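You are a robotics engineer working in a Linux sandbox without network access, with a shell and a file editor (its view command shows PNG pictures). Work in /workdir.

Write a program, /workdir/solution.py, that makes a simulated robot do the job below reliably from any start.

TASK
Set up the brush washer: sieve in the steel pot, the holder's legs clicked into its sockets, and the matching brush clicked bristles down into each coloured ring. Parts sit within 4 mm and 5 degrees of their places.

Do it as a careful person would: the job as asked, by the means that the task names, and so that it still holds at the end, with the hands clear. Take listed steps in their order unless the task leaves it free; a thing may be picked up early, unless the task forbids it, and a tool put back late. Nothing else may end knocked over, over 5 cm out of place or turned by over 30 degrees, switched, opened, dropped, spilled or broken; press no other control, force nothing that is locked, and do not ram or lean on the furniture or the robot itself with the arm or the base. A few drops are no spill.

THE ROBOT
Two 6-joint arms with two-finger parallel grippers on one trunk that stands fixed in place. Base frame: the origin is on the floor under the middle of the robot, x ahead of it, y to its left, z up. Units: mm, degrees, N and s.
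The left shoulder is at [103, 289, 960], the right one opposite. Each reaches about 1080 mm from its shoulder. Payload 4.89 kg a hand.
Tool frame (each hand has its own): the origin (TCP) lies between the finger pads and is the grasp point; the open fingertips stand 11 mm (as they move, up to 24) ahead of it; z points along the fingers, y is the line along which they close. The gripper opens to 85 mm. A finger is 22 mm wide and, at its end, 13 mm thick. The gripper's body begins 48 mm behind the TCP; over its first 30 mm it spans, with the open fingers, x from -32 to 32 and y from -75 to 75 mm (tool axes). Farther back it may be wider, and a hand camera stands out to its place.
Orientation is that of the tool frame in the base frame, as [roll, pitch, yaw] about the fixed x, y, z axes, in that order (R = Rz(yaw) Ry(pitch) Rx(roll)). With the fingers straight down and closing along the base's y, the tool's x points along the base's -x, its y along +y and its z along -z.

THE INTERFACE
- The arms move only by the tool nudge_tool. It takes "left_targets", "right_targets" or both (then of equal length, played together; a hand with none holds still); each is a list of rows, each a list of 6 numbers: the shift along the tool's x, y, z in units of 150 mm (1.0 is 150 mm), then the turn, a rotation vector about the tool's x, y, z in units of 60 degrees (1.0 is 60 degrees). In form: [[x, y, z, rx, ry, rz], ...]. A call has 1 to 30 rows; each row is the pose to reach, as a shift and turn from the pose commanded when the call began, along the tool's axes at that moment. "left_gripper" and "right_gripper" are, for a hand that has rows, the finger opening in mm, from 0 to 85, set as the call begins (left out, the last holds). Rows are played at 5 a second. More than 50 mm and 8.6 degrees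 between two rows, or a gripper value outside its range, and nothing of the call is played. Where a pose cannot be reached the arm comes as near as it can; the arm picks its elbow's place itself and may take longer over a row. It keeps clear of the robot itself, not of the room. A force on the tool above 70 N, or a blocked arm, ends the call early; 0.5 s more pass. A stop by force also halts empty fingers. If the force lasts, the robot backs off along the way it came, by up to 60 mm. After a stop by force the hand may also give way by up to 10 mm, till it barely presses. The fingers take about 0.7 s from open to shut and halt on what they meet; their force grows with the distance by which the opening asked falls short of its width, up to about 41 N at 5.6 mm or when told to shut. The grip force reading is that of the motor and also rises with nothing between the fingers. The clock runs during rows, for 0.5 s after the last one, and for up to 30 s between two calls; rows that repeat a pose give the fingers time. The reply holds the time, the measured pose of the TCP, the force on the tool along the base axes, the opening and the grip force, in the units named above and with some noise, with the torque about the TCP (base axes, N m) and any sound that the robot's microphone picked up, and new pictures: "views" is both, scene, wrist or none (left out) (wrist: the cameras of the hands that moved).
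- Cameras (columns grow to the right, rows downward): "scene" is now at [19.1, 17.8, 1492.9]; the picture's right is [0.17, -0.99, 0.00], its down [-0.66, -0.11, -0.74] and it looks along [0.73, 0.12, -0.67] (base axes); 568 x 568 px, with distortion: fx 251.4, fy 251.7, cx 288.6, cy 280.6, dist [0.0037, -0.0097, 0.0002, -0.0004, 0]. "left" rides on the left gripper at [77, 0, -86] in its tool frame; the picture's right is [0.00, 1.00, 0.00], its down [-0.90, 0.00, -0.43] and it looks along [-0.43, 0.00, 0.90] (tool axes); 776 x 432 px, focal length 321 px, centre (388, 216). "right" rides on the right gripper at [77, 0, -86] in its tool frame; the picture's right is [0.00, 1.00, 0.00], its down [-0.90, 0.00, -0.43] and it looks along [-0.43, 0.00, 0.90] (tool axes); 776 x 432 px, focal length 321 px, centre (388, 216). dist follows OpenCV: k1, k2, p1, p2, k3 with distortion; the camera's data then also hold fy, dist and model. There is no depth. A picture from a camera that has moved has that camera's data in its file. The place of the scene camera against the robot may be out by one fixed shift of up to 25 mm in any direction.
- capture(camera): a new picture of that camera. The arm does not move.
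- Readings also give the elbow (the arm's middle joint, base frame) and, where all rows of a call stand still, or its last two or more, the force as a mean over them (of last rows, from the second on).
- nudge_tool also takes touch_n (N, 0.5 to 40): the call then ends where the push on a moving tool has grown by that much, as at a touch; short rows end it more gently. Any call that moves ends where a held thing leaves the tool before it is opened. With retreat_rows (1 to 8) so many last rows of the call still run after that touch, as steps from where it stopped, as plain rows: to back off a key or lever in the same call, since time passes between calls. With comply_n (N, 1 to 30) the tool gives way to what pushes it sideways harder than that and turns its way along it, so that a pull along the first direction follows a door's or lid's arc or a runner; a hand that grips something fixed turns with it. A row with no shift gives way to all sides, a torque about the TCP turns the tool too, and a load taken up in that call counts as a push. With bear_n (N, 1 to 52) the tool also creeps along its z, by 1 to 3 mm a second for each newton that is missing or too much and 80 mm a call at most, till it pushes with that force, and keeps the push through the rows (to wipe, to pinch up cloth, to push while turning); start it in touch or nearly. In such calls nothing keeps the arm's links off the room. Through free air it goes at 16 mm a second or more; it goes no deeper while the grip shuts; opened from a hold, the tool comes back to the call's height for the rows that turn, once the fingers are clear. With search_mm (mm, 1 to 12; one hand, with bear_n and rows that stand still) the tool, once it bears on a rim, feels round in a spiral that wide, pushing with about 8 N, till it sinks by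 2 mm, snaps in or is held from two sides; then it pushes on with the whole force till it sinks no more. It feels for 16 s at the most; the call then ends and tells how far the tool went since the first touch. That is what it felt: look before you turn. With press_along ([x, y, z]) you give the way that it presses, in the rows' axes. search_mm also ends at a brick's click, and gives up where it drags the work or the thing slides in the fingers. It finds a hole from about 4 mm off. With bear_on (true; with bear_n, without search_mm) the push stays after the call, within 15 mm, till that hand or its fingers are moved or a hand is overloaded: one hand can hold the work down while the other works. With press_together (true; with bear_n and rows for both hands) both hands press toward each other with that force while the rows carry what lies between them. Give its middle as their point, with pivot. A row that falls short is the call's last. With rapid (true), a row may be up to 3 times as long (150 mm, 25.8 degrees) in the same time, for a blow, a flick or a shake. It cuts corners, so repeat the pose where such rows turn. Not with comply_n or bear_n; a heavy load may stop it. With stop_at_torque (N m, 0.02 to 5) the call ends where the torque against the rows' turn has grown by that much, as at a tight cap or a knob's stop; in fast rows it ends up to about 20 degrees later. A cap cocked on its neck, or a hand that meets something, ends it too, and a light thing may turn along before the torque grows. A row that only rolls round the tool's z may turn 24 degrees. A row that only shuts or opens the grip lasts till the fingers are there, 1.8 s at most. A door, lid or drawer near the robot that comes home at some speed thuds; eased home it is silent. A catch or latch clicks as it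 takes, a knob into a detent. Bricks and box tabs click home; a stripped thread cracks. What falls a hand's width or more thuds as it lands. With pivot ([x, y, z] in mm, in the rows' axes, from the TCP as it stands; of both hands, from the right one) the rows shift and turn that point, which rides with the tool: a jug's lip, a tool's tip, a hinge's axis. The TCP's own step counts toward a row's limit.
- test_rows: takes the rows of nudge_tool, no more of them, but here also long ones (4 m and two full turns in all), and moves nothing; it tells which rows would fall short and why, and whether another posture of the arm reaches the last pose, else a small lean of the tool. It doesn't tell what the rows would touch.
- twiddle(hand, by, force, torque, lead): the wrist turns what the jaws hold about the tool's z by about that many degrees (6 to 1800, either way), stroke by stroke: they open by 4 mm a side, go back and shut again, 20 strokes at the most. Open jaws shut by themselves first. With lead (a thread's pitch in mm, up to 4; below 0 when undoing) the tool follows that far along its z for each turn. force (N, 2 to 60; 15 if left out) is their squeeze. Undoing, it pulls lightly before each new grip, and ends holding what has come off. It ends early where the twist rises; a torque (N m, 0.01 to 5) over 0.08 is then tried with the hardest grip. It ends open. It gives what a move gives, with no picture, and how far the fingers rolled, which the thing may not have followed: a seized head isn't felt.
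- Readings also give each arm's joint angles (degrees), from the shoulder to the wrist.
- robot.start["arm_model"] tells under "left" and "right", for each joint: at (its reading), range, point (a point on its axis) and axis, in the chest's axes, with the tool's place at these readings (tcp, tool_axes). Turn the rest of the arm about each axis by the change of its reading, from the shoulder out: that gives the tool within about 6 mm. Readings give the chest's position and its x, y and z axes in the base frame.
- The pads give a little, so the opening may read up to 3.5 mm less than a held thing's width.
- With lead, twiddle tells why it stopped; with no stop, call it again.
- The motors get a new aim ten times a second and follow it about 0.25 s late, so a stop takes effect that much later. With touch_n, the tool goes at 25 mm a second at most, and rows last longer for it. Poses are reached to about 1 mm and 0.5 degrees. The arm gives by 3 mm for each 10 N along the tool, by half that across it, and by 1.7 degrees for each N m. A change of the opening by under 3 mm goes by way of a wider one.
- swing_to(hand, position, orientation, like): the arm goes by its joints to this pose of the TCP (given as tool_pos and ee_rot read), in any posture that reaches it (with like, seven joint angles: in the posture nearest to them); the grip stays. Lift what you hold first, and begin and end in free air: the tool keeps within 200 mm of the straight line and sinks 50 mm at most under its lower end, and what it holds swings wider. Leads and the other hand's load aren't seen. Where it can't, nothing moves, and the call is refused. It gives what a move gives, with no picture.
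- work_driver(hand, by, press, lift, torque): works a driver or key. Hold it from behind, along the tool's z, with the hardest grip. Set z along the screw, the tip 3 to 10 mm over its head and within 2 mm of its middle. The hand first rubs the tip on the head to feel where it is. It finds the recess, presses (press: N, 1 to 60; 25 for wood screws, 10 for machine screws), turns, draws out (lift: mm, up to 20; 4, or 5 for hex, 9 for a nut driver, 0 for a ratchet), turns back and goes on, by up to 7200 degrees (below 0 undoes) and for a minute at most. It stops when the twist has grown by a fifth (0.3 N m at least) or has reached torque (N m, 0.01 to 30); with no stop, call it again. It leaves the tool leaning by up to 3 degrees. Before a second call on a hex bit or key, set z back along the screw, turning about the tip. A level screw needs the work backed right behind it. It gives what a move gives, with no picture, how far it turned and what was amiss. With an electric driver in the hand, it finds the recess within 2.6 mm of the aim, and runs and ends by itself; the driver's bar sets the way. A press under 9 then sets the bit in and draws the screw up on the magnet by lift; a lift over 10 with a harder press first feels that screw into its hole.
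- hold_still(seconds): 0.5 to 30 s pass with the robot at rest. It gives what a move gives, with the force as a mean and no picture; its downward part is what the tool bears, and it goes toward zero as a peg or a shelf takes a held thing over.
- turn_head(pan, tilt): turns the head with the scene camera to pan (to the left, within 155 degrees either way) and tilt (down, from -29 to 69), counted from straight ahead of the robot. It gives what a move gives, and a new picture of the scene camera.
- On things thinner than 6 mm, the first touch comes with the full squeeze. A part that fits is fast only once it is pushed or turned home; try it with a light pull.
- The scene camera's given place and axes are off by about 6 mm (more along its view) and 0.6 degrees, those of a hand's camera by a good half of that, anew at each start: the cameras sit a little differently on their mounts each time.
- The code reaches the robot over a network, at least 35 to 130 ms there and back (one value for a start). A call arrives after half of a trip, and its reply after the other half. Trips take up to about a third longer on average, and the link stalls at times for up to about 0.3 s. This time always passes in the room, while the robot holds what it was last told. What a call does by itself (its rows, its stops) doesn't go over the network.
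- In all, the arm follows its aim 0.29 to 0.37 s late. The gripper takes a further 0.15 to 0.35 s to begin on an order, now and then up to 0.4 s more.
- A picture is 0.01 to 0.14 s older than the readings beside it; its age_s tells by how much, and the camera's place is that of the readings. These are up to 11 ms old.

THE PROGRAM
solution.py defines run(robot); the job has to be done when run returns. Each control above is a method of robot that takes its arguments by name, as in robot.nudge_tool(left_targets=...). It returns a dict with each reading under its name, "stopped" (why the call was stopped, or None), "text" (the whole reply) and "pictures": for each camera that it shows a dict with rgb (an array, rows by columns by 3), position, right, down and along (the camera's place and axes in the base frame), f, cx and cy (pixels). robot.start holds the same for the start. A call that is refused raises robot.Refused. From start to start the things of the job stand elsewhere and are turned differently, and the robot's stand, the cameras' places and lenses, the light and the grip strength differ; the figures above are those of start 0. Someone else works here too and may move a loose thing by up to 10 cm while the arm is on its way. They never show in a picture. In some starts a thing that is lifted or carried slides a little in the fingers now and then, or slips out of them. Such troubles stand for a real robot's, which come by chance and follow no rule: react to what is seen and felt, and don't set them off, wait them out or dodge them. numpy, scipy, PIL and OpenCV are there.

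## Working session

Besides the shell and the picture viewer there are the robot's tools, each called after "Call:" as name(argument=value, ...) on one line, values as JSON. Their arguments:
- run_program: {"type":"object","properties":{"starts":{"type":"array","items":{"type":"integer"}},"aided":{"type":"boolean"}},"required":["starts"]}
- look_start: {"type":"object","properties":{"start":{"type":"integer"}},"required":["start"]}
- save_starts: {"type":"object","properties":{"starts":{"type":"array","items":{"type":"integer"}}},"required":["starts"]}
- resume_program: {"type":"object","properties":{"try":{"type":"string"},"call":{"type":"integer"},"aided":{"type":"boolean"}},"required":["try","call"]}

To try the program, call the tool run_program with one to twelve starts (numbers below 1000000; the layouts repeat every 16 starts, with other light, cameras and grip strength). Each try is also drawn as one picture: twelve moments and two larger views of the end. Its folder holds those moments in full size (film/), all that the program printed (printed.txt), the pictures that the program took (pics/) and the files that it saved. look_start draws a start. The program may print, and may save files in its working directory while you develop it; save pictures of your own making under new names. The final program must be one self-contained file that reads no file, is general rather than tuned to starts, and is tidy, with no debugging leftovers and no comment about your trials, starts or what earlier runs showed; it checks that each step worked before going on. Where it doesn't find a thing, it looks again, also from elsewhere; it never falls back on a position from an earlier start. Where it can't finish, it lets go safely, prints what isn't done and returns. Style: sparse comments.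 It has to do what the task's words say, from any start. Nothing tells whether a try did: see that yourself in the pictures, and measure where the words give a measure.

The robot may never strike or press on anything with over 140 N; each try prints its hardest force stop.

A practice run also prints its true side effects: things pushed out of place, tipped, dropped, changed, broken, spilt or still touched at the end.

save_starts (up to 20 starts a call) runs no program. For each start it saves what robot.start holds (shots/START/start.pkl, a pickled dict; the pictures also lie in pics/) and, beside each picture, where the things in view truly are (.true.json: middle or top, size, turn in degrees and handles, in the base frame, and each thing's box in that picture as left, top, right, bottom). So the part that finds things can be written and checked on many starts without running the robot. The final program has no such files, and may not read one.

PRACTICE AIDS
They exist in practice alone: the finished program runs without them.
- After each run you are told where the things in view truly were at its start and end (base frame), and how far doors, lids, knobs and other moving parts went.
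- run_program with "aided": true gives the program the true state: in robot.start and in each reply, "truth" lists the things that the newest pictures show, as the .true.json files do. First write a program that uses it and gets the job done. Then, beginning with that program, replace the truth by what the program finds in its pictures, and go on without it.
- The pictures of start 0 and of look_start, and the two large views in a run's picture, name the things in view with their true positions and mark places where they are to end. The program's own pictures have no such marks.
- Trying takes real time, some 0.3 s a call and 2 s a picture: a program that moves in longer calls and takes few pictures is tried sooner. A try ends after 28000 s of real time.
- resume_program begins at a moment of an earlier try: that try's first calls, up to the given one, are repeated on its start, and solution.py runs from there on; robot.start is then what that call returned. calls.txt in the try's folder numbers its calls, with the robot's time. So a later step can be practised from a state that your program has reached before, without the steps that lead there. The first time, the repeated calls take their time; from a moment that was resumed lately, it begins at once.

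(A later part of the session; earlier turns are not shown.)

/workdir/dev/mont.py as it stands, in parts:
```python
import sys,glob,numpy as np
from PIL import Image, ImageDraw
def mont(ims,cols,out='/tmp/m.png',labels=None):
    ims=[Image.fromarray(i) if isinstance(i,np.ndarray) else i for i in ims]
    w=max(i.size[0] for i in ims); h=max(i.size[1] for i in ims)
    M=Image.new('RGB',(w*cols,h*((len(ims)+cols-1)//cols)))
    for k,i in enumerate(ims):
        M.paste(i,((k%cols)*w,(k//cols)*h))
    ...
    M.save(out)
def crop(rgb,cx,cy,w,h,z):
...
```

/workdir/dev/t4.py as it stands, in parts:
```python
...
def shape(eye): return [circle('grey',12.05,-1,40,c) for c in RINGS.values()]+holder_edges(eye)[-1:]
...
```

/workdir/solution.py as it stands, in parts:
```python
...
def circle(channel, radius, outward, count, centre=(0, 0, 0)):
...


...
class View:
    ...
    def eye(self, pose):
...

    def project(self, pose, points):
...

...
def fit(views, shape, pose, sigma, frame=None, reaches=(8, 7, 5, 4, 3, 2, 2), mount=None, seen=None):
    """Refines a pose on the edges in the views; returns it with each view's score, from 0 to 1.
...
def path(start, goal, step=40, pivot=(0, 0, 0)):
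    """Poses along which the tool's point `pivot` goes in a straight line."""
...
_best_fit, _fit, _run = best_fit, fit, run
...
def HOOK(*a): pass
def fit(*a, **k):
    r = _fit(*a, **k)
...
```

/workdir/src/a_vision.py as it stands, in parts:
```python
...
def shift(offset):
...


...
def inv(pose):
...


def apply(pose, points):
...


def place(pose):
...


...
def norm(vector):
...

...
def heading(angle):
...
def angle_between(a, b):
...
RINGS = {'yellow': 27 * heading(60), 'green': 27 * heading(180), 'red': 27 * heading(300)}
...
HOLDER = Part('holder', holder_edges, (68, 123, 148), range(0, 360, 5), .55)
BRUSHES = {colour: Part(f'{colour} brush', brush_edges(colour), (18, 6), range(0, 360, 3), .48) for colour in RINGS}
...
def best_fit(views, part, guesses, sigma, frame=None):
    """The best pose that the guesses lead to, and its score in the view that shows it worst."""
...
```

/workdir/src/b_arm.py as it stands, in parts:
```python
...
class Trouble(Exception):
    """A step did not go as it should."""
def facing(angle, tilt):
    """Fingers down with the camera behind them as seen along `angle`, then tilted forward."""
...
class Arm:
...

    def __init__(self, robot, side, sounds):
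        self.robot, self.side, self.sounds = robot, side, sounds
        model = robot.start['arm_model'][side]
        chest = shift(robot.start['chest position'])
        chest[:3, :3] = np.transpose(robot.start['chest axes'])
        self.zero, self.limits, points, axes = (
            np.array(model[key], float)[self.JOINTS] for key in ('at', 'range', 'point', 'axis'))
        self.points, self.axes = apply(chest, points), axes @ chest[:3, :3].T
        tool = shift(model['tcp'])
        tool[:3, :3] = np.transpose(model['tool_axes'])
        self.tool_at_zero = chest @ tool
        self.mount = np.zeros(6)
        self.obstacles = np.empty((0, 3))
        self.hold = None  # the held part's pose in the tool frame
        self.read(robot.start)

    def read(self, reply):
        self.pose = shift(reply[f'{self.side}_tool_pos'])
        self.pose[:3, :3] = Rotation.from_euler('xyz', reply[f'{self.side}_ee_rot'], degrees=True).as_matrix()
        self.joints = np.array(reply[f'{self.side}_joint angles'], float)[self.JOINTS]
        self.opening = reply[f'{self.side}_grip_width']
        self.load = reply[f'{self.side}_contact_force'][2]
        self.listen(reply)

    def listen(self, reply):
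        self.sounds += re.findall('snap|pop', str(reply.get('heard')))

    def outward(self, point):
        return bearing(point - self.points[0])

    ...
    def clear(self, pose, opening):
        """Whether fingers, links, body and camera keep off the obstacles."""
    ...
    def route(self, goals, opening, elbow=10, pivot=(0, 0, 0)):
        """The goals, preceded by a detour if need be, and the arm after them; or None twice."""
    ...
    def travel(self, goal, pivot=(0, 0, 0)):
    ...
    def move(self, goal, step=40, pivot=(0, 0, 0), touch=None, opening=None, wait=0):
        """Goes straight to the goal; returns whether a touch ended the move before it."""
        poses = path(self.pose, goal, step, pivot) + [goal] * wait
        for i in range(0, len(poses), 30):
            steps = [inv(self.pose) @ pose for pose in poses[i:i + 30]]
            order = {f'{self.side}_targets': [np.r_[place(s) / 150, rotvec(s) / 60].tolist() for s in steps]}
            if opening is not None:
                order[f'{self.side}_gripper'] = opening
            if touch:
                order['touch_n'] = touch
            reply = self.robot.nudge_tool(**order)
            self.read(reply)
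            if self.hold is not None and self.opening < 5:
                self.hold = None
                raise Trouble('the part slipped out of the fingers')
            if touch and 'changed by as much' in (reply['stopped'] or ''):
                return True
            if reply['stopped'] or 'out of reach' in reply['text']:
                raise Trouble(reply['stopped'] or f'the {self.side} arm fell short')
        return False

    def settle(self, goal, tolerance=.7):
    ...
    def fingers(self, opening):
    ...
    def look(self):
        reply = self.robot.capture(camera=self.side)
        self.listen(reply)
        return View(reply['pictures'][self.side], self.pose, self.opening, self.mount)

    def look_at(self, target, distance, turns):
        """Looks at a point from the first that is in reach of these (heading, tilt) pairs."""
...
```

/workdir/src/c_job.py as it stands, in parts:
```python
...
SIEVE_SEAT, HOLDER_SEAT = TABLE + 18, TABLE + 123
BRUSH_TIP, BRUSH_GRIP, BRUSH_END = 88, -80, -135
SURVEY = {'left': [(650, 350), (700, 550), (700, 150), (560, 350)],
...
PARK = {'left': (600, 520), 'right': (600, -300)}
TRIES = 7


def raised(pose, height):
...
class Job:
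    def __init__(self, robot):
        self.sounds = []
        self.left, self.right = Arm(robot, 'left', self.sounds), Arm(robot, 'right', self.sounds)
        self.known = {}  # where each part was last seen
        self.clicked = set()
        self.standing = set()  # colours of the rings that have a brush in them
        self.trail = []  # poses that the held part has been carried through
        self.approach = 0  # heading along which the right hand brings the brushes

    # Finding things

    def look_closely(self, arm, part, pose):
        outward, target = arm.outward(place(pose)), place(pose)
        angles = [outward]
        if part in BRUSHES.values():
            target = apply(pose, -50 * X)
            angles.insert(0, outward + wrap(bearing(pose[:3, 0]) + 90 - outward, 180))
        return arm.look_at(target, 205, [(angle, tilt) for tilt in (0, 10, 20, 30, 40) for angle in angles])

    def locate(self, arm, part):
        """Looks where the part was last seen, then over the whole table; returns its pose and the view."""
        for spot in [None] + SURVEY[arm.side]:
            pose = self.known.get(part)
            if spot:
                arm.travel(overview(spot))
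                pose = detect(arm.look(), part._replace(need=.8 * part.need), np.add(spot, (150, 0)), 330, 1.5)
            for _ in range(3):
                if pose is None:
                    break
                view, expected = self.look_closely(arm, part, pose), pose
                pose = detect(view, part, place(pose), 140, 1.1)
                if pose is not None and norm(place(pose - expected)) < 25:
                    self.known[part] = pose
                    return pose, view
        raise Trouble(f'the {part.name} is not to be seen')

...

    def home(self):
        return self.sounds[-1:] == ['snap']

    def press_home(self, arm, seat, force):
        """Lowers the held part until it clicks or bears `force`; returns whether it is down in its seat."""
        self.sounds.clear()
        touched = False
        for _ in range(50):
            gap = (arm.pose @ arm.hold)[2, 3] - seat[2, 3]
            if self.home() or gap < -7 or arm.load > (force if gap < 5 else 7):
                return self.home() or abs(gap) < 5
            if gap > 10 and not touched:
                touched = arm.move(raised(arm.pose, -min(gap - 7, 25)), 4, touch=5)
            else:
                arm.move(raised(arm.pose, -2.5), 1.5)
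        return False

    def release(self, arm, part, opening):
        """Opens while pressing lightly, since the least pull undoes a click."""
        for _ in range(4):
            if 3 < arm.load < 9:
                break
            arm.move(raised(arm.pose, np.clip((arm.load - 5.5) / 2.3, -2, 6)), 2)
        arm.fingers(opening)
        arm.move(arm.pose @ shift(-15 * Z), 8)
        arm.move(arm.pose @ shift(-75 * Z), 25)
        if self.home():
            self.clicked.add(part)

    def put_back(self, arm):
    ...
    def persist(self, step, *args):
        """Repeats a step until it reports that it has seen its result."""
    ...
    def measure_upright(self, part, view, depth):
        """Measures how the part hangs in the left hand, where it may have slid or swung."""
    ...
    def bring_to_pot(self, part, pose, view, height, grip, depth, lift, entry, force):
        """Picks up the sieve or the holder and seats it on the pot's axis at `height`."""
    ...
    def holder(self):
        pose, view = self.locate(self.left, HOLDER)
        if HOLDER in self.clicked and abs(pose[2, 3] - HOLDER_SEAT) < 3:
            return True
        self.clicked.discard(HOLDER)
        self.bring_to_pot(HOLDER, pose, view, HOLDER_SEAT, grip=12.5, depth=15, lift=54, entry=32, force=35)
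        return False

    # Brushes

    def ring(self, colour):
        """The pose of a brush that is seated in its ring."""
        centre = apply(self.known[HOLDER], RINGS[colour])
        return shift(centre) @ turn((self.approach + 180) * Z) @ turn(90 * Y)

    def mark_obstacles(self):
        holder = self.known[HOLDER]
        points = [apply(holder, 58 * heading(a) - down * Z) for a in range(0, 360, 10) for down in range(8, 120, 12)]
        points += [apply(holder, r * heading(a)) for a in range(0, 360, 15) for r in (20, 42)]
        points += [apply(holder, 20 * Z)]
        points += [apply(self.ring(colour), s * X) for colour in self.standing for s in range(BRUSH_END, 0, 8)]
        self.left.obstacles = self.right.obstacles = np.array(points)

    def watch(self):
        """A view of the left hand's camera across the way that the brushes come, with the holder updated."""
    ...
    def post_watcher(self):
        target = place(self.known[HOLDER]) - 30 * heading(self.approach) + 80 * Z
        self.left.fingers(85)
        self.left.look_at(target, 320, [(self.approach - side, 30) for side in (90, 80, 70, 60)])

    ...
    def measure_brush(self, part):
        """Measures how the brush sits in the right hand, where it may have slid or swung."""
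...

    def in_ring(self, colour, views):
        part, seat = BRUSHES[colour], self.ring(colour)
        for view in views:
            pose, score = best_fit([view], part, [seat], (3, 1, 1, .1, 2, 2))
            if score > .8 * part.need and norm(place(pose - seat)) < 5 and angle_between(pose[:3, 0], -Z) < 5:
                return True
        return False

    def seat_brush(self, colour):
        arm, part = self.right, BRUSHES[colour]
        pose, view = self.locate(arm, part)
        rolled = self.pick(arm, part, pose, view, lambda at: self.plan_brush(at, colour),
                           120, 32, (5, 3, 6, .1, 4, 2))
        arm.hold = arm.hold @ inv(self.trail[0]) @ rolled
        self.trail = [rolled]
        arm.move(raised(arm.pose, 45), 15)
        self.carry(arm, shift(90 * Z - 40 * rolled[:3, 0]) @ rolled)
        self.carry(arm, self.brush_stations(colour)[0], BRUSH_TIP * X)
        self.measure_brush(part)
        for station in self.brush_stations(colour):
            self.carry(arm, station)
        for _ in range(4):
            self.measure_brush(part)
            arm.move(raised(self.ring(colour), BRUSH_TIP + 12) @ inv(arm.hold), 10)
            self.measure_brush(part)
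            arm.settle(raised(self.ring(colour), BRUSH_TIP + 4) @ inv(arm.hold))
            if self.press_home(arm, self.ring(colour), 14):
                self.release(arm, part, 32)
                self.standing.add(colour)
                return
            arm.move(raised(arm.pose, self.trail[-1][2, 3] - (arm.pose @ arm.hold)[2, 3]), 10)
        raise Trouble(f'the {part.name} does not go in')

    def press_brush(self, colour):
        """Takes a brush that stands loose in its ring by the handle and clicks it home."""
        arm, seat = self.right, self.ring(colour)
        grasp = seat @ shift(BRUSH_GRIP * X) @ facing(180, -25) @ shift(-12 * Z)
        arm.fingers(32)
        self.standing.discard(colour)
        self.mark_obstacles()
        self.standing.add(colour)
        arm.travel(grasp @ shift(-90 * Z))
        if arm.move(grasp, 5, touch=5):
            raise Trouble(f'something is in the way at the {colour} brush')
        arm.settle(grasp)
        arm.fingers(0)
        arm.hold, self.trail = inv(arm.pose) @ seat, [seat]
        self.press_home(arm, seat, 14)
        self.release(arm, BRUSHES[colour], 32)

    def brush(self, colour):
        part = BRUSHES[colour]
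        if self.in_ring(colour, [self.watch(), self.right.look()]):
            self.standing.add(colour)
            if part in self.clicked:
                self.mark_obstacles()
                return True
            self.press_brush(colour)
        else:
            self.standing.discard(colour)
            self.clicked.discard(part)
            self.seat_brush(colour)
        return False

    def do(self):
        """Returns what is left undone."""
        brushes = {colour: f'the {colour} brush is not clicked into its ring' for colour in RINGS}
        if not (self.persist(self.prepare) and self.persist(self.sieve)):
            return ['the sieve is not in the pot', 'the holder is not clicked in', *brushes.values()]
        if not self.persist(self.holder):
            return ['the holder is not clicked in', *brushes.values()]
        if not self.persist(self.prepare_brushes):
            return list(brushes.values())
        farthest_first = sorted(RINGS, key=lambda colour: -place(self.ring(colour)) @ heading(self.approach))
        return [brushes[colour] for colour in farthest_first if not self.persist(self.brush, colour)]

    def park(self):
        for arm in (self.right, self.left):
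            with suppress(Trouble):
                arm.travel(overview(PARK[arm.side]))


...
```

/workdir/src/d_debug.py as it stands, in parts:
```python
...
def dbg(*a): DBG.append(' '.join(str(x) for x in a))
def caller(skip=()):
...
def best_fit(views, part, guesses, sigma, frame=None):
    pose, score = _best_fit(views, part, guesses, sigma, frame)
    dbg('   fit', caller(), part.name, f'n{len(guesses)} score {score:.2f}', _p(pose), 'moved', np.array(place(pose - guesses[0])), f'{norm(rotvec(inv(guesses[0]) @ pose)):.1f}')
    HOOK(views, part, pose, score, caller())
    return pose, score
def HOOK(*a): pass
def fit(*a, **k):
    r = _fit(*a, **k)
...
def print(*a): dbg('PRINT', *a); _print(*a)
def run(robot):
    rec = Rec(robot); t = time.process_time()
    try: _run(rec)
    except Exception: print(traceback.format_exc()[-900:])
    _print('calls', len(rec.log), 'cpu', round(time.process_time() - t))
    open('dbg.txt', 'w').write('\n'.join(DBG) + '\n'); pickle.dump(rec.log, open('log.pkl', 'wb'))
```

```bash
cd /workdir && cat > dev/stats.py <<'E'
import sys,re,glob,collections,numpy as np
sc=collections.defaultdict(list)
for d in sys.argv[1:]:
    L=open(d+'/dbg.txt').read().split('\n'); notes=[]; maxF=0; snaps=0
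    for l in L:
        m=re.match(r'\s+fit (\S+) (.*?) n(\d+) score (\S+) \[(.*?)\] yaw (\S+) xz (\S+) moved \[(.*?)\] (\S+)',l)
        if m:
            c=m[1].split('<')[0]; part=m[2].split()[-1]; s=float(m[4]); mv=np.array(m[8].split(),float); r=float(m[9])
            sc[(c+('' if c!='track' else '<'+m[1].split('<')[1]),part)].append((s,d[-3:]))
            if c.startswith('measure') and (np.linalg.norm(mv)>3.5 or r>4): notes.append(f'{m[2][:6]}:{np.linalg.norm(mv):.0f}mm/{r:.0f}d/{s}')
        m=re.match(r'#(\d+) t\d+ \w (\S+) .* F \[(.*?)\] w (\S+) (.*)',l)
        if m:
            F=np.array(m[3].split(','),float); maxF=max(maxF,np.linalg.norm(F)); snaps+='snap' in m[5]
            if 'pop' in m[5] or 'thud' in m[5]: notes.append(f'#{m[1]}'+m[5][:12])
            if 'changed' in m[5] and not m[2].startswith('press_home'): notes.append(f'#{m[1]}touch:{m[2][:14]}')
            if np.linalg.norm(F[:2])>6: notes.append(f'#{m[1]}side{np.linalg.norm(F[:2]):.0f}:{m[2][:10]}')
    print(d[5:],'F%.0f'%maxF,'snaps',snaps,' '.join(notes))
for k,v in sorted(sc.items()):
    v.sort(); print(k,len(v),'med',v[len(v)//2][0],'low',v[:5])
E
python dev/stats.py runs/008_start* runs/009_start* | cut -c1-260
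```

```text
008_start22 F13 snaps 4 holder:6mm/8d/0.56 holder:10mm/27d/0.73 red br:5mm/1d/0.73
008_start23 F17 snaps 4 #76thud  holder:6mm/27d/0.63
008_start24 F17 snaps 4 holder:4mm/2d/0.73 yellow:4mm/0d/0.49
008_start26 F15 snaps 4 green :20mm/0d/0.6 green :20mm/0d/0.61
008_start28 F19 snaps 4 #96side7:press_home yellow:4mm/0d/0.48 yellow:4mm/0d/0.49
008_start30 F16 snaps 4 green :20mm/0d/0.6 green :18mm/0d/0.55
008_start33 F18 snaps 4 sieve:5mm/1d/0.42 holder:6mm/27d/0.62 yellow:5mm/1d/0.6 green :6mm/2d/0.63 green :17mm/0d/0.54
008_start34 F19 snaps 4 
008_start35 F18 snaps 4 holder:6mm/3d/0.65 yellow:4mm/1d/0.63 green :4mm/1d/0.51 green :21mm/0d/0.53 green :19mm/0d/0.57
008_start36 F18 snaps 4 
008_start37 F16 snaps 4 green :5mm/0d/0.71
008_start38 F15 snaps 4 green :4mm/0d/0.57
009_start39 F15 snaps 4 holder:6mm/27d/0.61 holder:6mm/27d/0.58 green :4mm/0d/0.52 green :20mm/1d/0.56 green :20mm/1d/0.49
009_start40 F15 snaps 4 #81thud stopped holder:5mm/27d/0.61 #106touch:bring_to_pot<h holder:7mm/2d/0.71 green :21mm/0d/0.61 green :21mm/0d/0.58
009_start41 F13 snaps 4 yellow:5mm/1d/0.53 green :17mm/0d/0.6 green :18mm/0d/0.6
009_start42 F16 snaps 4 holder:4mm/1d/0.73 holder:5mm/6d/0.66 green :8mm/1d/0.57 green :22mm/0d/0.62 green :22mm/0d/0.62
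009_start43 F16 snaps 4 holder:4mm/2d/0.72 red br:4mm/1d/0.63 yellow:4mm/1d/0.52 green :4mm/0d/0.63 green :22mm/0d/0.59 green :21mm/0d/0.55
009_start44 F21 snaps 4 holder:6mm/27d/0.62 #89side8:press_home green :4mm/0d/0.7 green :19mm/0d/0.63 green :19mm/0d/0.57 red br:4mm/1d/0.64 yellow:4mm/0d/0.59
009_start45 F12 snaps 4 holder:6mm/27d/0.63 yellow:5mm/1d/0.54 green :4mm/1d/0.64
009_start46 F15 snaps 4 green :4mm/0d/0.68 green :24mm/0d/0.55 green :23mm/0d/0.58
009_start47 F15 snaps 4 sieve:11mm/1d/0.44 sieve:5mm/0d/0.45 holder:6mm/27d/0.54 holder:6mm/26d/0.52 green :6mm/0d/0.67 yellow:5mm/0d/0.72 red br:4mm/0d/0.67
009_start48 F17 snaps 4 holder:15mm/27d/0.82 green :6mm/1d/0.53 green :19mm/0d/0.6 green :17mm/0d/0.54 red br:7mm/1d/0.63
009_start49 F16 snaps 4 green :20mm/0d/0.58 green :20mm/0d/0.59
009_start50 F17 snaps 4 yellow:5mm/0d/0.61 green :5mm/0d/0.68
('calibrate', 'holder') 200 med 0.76 low [(0.13, 't24'), (0.49, 't22'), (0.5, 't22'), (0.5, 't41'), (0.52, 't38')]
('detect', 'brush') 152 med 0.83 low [(0.61, 't39'), (0.67, 't43'), (0.69, 't34'), (0.69, 't40'), (0.71, 't41')]
('detect', 'holder') 130 med 0.84 low [(0.73, 't39'), (0.77, 't23'), (0.78, 't43'), (0.78, 't44'), (0.78, 't44')]
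('detect', 'pot') 77 med 0.7 low [(0.54, 't39'), (0.56, 't23'), (0.59, 't24'), (0.6, 't23'), (0.6, 't43')]
('detect', 'sieve') 80 med 0.58 low [(0.4, 't22'), (0.4, 't35'), (0.4, 't36'), (0.4, 't42'), (0.4, 't48')]
('in_ring', 'brush') 217 med 0.08 low [(0.0, 't33'), (0.0, 't39'), (0.0, 't41'), (0.0, 't44'), (0.0, 't48')]
('measure_brush', 'brush') 216 med 0.58 low [(0.44, 't33'), (0.47, 't39'), (0.48, 't22'), (0.48, 't23'), (0.48, 't28')]
('measure_upright', 'holder') 61 med 0.64 low [(0.12, 't48'), (0.52, 't47'), (0.52, 't47'), (0.54, 't47'), (0.54, 't47')]
('measure_upright', 'sieve') 49 med 0.43 low [(0.39, 't44'), (0.4, 't36'), (0.4, 't49'), (0.41, 't23'), (0.41, 't24')]
('pick', 'brush') 144 med 0.78 low [(0.62, 't36'), (0.64, 't24'), (0.64, 't35'), (0.65, 't42'), (0.67, 't41')]
('pick', 'holder') 58 med 0.77 low [(0.05, 't45'), (0.66, 't50'), (0.69, 't22'), (0.69, 't22'), (0.69, 't45')]
('pick', 'sieve') 57 med 0.5 low [(0.03, 't35'), (0.06, 't49'), (0.08, 't46'), (0.41, 't23'), (0.43, 't35')]
('track<bring_to_pot', 'pot') 48 med 0.65 low [(0.49, 't47'), (0.53, 't26'), (0.54, 't23'), (0.54, 't39'), (0.55, 't23')]
('track<watch', 'holder') 360 med 0.72 low [(0.5, 't23'), (0.51, 't39'), (0.51, 't49'), (0.53, 't36'), (0.53, 't43')]
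```

```bash
cd /workdir && grep -E "measure_brush|snap" runs/009_start46/dbg.txt | grep -v track | cut -c1-170 | tail -22
cat > dev/replay.py <<'E'
"""Replays a recorded log through solution.py (dev build); calls HOOK on each fit."""
import pickle, sys, cv2, numpy as np, importlib.util, os
def load(path='/workdir/solution.py'):
    spec=importlib.util.spec_from_file_location('sol',path); m=importlib.util.module_from_spec(spec); spec.loader.exec_module(m); return m
def fat(r): return {**r,'pictures':{k:{**p,'rgb':cv2.imdecode(p['rgb'],1)} for k,p in r.get('pictures',{}).items()}}
class End(BaseException): pass
class Robot:
    class Refused(Exception): pass
    def __init__(s,d,stop=None):
        s.log=pickle.load(open(d+'/log.pkl','rb')); s.start=fat(s.log[0][2]); s.i=0; s.stop=stop
    def __getattr__(s,name):
        def call(**kw):
            s.i+=1
            if s.i>=len(s.log) or (s.stop and s.i>s.stop): raise End
            n,k,r=s.log[s.i]
            if n!=name: print('diverged at',s.i); raise End
            return fat(r)
        return call
def rgb(view): return np.clip(np.dstack(view.planes)-15,0,255).astype(np.uint8)
def overlay(S,view,part,poses,size=150,zoom=3,cols=((255,0,255),(0,255,255),(255,128,0))):
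    im=rgb(view)[:,:,::-1]
    pts=[np.vstack([view.project(p,e.points) for e in part.shape(view.eye(p))]) for p in poses]
    c=((pts[0].min(0)+pts[0].max(0))/2).astype(int); o=c-size//2
    M=np.array([[zoom,0,-o[0]*zoom],[0,zoom,-o[1]*zoom]],float)
    out=cv2.warpAffine(im,M,(size*zoom,size*zoom),flags=cv2.INTER_CUBIC)
    for q,col in zip(pts,cols):
        for p in q: cv2.circle(out,tuple(np.rint((p-o)*zoom).astype(int).tolist()),1,col,-1)
    return out
def collect(d,want,stop=None):
    S=load(); R=Robot(d,stop); got=[]
    def hook(views,part,pose,score,caller):
        if want(caller,part): got.append(dict(i=R.i,views=[S.copy(v) for v in views],part=part,pose=pose,score=score,caller=caller))
    S.HOOK=hook
    try: S._run(R)
    except End: pass
    return S,got
E
cat > /tmp/a.py <<'E'
import sys; sys.path.insert(0,'/workdir/dev')
from replay import *
from mont import mont
S,got=collect('/workdir/runs/009_start46',lambda c,p:c.startswith('measure_brush') and 'green' in p.name)
ims=[overlay(S,g['views'][0],g['part'],[g['pose']],size=240,zoom=2) for g in got]
cv2.imwrite('/tmp/m.png',np.hstack(ims))
E
time python /tmp/a.py
```

```text
#105 t155 l press_home<bring_to_pot<holder [724.5, 197.5, 950.9] [180   0 144] F [-1.9, 0.4, 15.2] w 14.1 snap 
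#153 pic left look<watch<measure_brush
   fit measure_brush<seat_brush<brush green brush n3 score 0.68 [ 659.2  156.5 1047.9] yaw 15.3 xz -89.6 moved [ 2.5  2.2 -1.7] 0.4
#156 pic left look<watch<measure_brush
   fit measure_brush<seat_brush<brush green brush n3 score 0.55 [ 727.9  221.9 1074. ] yaw 143.7 xz -89.7 moved [-0.2 -0.4 24.2] 0.0
#158 pic left look<watch<measure_brush
   fit measure_brush<seat_brush<brush green brush n3 score 0.58 [ 726.   224.7 1000.9] yaw -60.1 xz -89.9 moved [ -0.2  -0.3 -22.5] 0.1
#170 t277 r press_home<seat_brush<brush [718.4, 214.8, 1008.8] [-179   65 -137] F [-1.2, -0.4, 2.1] w 12.8 snap 
#196 pic left look<watch<measure_brush
   fit measure_brush<seat_brush<brush yellow brush n3 score 0.62 [ 687.   123.  1048.1] yaw -118.2 xz -89.5 moved [2.  1.9 0.1] 0.3
#199 pic left look<watch<measure_brush
   fit measure_brush<seat_brush<brush yellow brush n3 score 0.55 [ 745.6  180.9 1048.5] yaw -153.3 xz -89.7 moved [-0.8 -0.7 -0.1] 0.3
#201 pic left look<watch<measure_brush
   fit measure_brush<seat_brush<brush yellow brush n3 score 0.49 [ 748.2  181.7 1021.3] yaw 81.1 xz -89.9 moved [ 0.3  0.1 -1. ] 0.2
#210 t342 r press_home<seat_brush<brush [736.1, 171.8, 1009.2] [ 180   66 -137] F [-0.8, 1.7, 2.0] w 11.9 snap 
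#237 pic left look<watch<measure_brush
   fit measure_brush<seat_brush<brush red brush n3 score 0.66 [ 660.2  150.1 1046.5] yaw -117.6 xz -89.7 moved [ 1.2  1.1 -0.7] 0.3
#240 pic left look<watch<measure_brush
   fit measure_brush<seat_brush<brush red brush n3 score 0.59 [ 701.8  183.5 1049.7] yaw -87.0 xz -89.7 moved [-0.1 -0.1 -0.2] 0.1
#242 pic left look<watch<measure_brush
   fit measure_brush<seat_brush<brush red brush n3 score 0.59 [ 698.9  185.9 1023.1] yaw 79.4 xz -89.8 moved [-0.2 -0.2 -0.3] 0.1
#251 t409 r press_home<seat_brush<brush [690.4, 176.7, 1009.5] [ 180   65 -137] F [-0.2, 2.3, 4.7] w 12.0 snap 
Trouble: the sieve has moved
The brush washer is set up.
real	1m27.275s
user	1m27.401s
sys	0m1.088s
```

View /tmp/m.png

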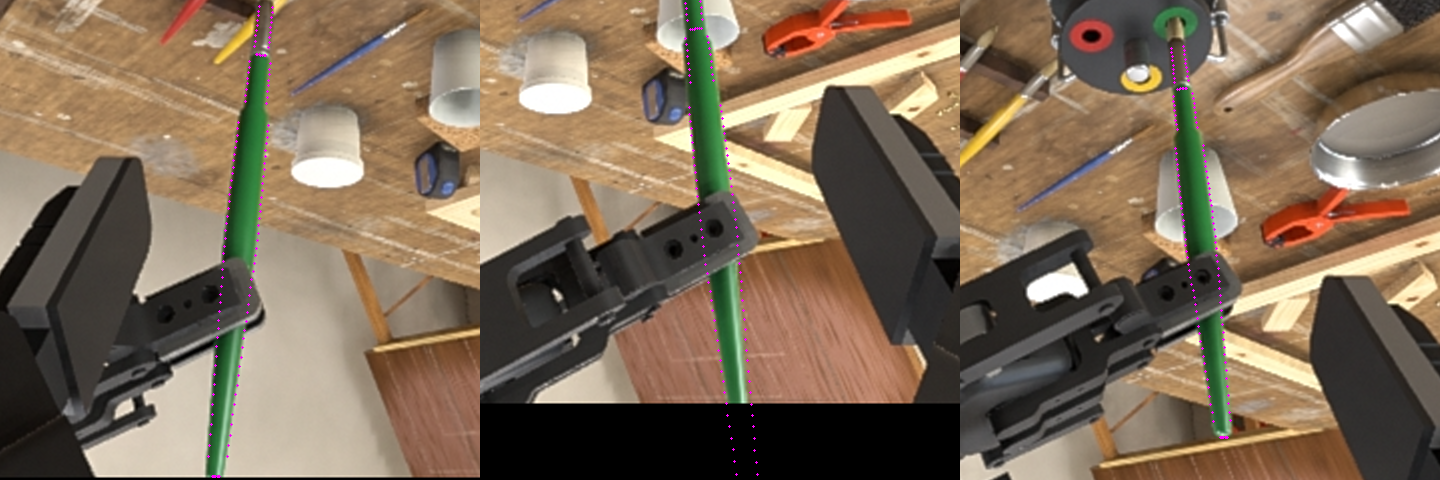

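```bash
cd /workdir && cp -r src src_v1 && python - <<'E'
def sub(s, old, new):
    assert s.count(old) == 1, (s.count(old), old)
    return s.replace(old, new)
def between(s, a, b, new):
    i = s.index(a); j = s.index(b, i)
    return s[:i] + new + s[j:]

p='src/b_arm.py'; s=open(p).read()
s=sub(s,"""    def __init__(self, robot, side, sounds):
        self.robot, self.side, self.sounds = robot, side, sounds
""","""    def __init__(self, robot, side, listen):
        self.robot, self.side, self.listen = robot, side, listen
""")
s=between(s,"        self.listen(reply)\n\n    def listen","    def outward",'''
    def call(self, control, **arguments):
        try:
            reply = control(**arguments)
        except self.robot.Refused as refusal:
            raise Trouble(refusal) from None
        self.listen(str(reply.get('heard')))
        return reply

''')
s=sub(s,"reply = self.robot.nudge_tool(**order)","reply = self.call(self.robot.nudge_tool, **order)")
s=sub(s,"""        reply = self.robot.capture(camera=self.side)
        self.listen(reply)
""","""        reply = self.call(self.robot.capture, camera=self.side)
""")
open(p,'w').write(s)

p='src/c_job.py'; s=open(p).read()
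s=sub(s,"TRIES = 7\n","""TRIES = 8
RETRY_OFFSETS = [(0, 0, 0), (0, 0, 0)] + [2 * heading(a) for a in (0, 120, 240)]
""")
s=sub(s,"""        self.sounds = []
        self.left, self.right = Arm(robot, 'left', self.sounds), Arm(robot, 'right', self.sounds)
""","""        self.left, self.right = Arm(robot, 'left', self.listen), Arm(robot, 'right', self.listen)
""")
s=sub(s,"""        self.clicked = set()
""","""        self.sound = None  # the last click or pop of the part that is being pressed
        self.clicked = set()
""")
s=sub(s,"""    # Finding things
""","""    def listen(self, heard):
        for self.sound in re.findall('snap|pop', heard):
            if self.sound == 'pop':  # it does not tell which part came loose
                self.clicked.clear()

    # Finding things
""")
s=between(s,"    def home(self):","    def press_home","")
s=sub(s,"        self.sounds.clear()\n        touched = False","        self.sound, touched = None, False")
s=sub(s,"""            if self.home() or gap < -7 or arm.load > (force if gap < 5 else 7):
                return self.home() or abs(gap) < 5
""","""            if self.sound == 'snap' or gap < -7 or arm.load > (force if gap < 5 else 7):
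                return self.sound == 'snap' or abs(gap) < 5
""")
s=sub(s,"""        if self.home():
            self.clicked.add(part)
""","""        if self.sound == 'snap':
            self.clicked.add(part)

    def push_down(self, arm, part, top, force):
        \"\"\"Presses a part that stands in its place, perhaps unclicked, home with a fingertip on its top.\"\"\"
        poses = [shift(top) @ facing(arm.outward(top), tilt) @ shift((0, 6, -FINGERTIP)) for tilt in (0, 10, 20, 30)]
        pose = next((p for p in poses if arm.route([raised(p, 50), raised(p, 15)], 32, 20)[1]), poses[-1])
        arm.travel(raised(pose, 50))
        arm.fingers(0)
        self.sound = None
        arm.move(raised(pose, 3), 4, touch=3)
        for _ in range(30):
            if arm.load > force or arm.pose[2, 3] < pose[2, 3] - 7:
                break
            arm.move(raised(arm.pose, -3), 1.5)
        firm = arm.load > force and arm.pose[2, 3] < pose[2, 3] + 4
        arm.move(raised(pose, 50), 15)
        arm.fingers(32)
        if not (firm or self.sound == 'snap'):
            raise Trouble(f'the {part.name} does not click home')
        self.clicked.add(part)
""")
s=sub(s,"""        for _ in range(3):
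            arm.move(raised(seat(angle), entry) @ inv(arm.hold), 5, touch=5)
            self.measure_upright(part, arm.look(), depth)
            arm.settle(raised(seat(angle), entry) @ inv(arm.hold))
""","""        for offset in RETRY_OFFSETS:
            arm.move(raised(seat(angle), entry) @ inv(arm.hold), 5, touch=5)
            self.measure_upright(part, arm.look(), depth)
            arm.settle(shift(offset) @ raised(seat(angle), entry) @ inv(arm.hold))
""")
s=between(s,"        if HOLDER in self.clicked and abs","    # Brushes","""        if abs(pose[2, 3] - HOLDER_SEAT) > 3:
            self.clicked.discard(HOLDER)
            self.bring_to_pot(HOLDER, pose, view, HOLDER_SEAT, grip=12.5, depth=15, lift=54, entry=32, force=35)
        elif HOLDER in self.clicked:
            return True
        else:
            self.push_down(self.left, HOLDER, apply(pose, KNOB * Z), 35)
        return False

""")
s=sub(s,"BRUSH_TIP, BRUSH_GRIP","KNOB, FINGERTIP = 20, 24\nBRUSH_TIP, BRUSH_GRIP")
s=sub(s,"points += [apply(holder, 20 * Z)]","points += [apply(holder, KNOB * Z)]")
s=sub(s,"heading(self.approach) + 80 * Z","heading(self.approach) + 110 * Z")
s=sub(s,"[(self.approach - side, 30) for","[(self.approach - side, 35) for")
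s=between(s,"    def in_ring(","    def seat_brush",'''    def ring_views(self, thorough):
        yield self.watch()
        yield self.right.look()
        for side in (-25, 25) if thorough else ():
            turns = [(self.approach + side, tilt) for tilt in (35, 25, 45)]
            yield self.right.look_at(place(self.known[HOLDER]) + 70 * Z, 300, turns)

    def in_ring(self, colour):
        part = BRUSHES[colour]
        for view in self.ring_views(colour in self.standing):
            seat = self.ring(colour)
            pose, score = best_fit([view], part, [seat], (3, 1, 1, .1, 2, 2))
            if score > .8 * part.need and norm(place(pose - seat)) < 5 and angle_between(pose[:3, 0], -Z) < 5:
                return True
        return False

''')
s=sub(s,"""        for _ in range(4):
            self.measure_brush(part)
""","""        for offset in RETRY_OFFSETS:
            self.measure_brush(part)
""")
s=sub(s,"arm.settle(raised(self.ring(colour), BRUSH_TIP + 4)","arm.settle(shift(offset) @ raised(self.ring(colour), BRUSH_TIP + 4)")
s=between(s,"    def press_brush(","    def park(",'''    def brush(self, colour):
        part = BRUSHES[colour]
        if not self.in_ring(colour):
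            self.standing.discard(colour)
            self.clicked.discard(part)
            self.mark_obstacles()
            self.seat_brush(colour)
            return False
        self.standing.add(colour)
        self.mark_obstacles()
        if part in self.clicked:
            return True
        self.push_down(self.right, part, apply(self.ring(colour), BRUSH_END * X), 20)
        return False

    def do(self):
        """Returns what is left undone."""
        brushes = {colour: f'the {colour} brush is not clicked into its ring' for colour in RINGS}
        if not (self.persist(self.prepare) and self.persist(self.sieve)):
            return ['the sieve is not in the pot', 'the holder is not clicked in', *brushes.values()]
        if not self.persist(self.holder):
            return ['the holder is not clicked in', *brushes.values()]
        if not self.persist(self.prepare_brushes):
            return list(brushes.values())
        farthest_first = sorted(RINGS, key=lambda colour: -place(self.ring(colour)) @ heading(self.approach))
        seated = [colour for colour in farthest_first if self.persist(self.brush, colour)]
        still_seated = [colour for colour in seated if self.persist(self.brush, colour)]
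        return [brushes[colour] for colour in RINGS if colour not in still_seated]

''')
open(p,'w').write(s)

p='src/d_debug.py'; s=open(p).read()
s=sub(s,"def HOOK(*a): pass\n","""FITS = []
def HOOK(*a): pass
_look = Arm.look
def look(self):
    v = _look(self); v.index = len(self.robot.log) - 1 if hasattr(self.robot, 'log') else 0; v.side = self.side; return v
Arm.look = look
""")
s=sub(s,"    HOOK(views, part, pose, score, caller())\n","""    HOOK(views, part, pose, score, caller())
    FITS.append(dict(views=[(v.index, v.side, v.tool, v.opening, v.mount.copy()) for v in views], part=part.name, guess=guesses[0], sigma=sigma, frame=frame, pose=pose, score=score, caller=caller()))
""")
s=sub(s,"pickle.dump(rec.log, open('log.pkl', 'wb'))","pickle.dump(rec.log, open('log.pkl', 'wb')); pickle.dump(FITS, open('fits.pkl', 'wb'))")
open(p,'w').write(s)
E
cat > src/e_fault.py <<'E'


# ---- fault injection (practice only): lets a part go at a chosen moment ----
FAULTS = %s
def _fault_for(robot):
    t = robot.start['truth']; items = t if isinstance(t, list) else sum(t.values(), [])
    key = round(sum(abs(x) for x in robot.start['left_tool_pos']) + float(robot.start['pictures']['scene']['rgb'].sum() %% 1000))
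    return FAULTS[key %% len(FAULTS)]
_move = Arm.move
STATE = {}
def move(self, goal, *a, **k):
    r = _move(self, goal, *a, **k)
    if 'fault' not in STATE:
        STATE['fault'] = _fault_for(self.robot); STATE['n'] = 0; print('FAULT', STATE['fault'])
    name, where, n = STATE['fault']
    f = sys._getframe(1); names = []; part = None
    while f:
        names.append(f.f_code.co_name)
        if f.f_code.co_name in ('seat_brush', 'bring_to_pot'): part = f.f_locals['part'].name
        f = f.f_back
    if self.hold is not None and part and name in part and where in names and 'recover' not in names:
        STATE['n'] += 1
        if STATE['n'] == n:
            z = [[0] * 6] * 4
            self.robot.nudge_tool(**{self.side + '_targets': z, self.side + '_gripper': 26})
            self.robot.nudge_tool(**{self.side + '_targets': z})
            self.robot.nudge_tool(**{self.side + '_targets': z, self.side + '_gripper': 0})
            dbg('INJECTED', part, place(self.pose @ self.hold))
    return r
Arm.move = move
E
cat > dev/build.sh <<'E'
#!/bin/bash
cd /workdir/src
if [ "$1" = final ]; then cat a_vision.py b_arm.py c_job.py > ../solution.py; else cat a_vision.py b_arm.py c_job.py d_debug.py > ../solution.py; fi
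if [ "$1" = fault ]; then python -c "import sys;print(open('e_fault.py').read() % sys.argv[1])" "$2" >> ../solution.py; fi
python -c "import ast;ast.parse(open('/workdir/solution.py').read())" && wc -l ../solution.py
E
sed -i "/t = robot.start\['truth'\]/d" src/e_fault.py
dev/build.sh fault "[('brush','seat_brush',1),('brush','seat_brush',2),('brush','seat_brush',3),('brush','press_home',4),('brush','press_home',2),('holder','press_home',1),('holder','carry',1),('holder','carry',2),('sieve','carry',2)]"; python -m pyflakes solution.py 2>/dev/null | head
```

```text
1015 ../solution.py
```

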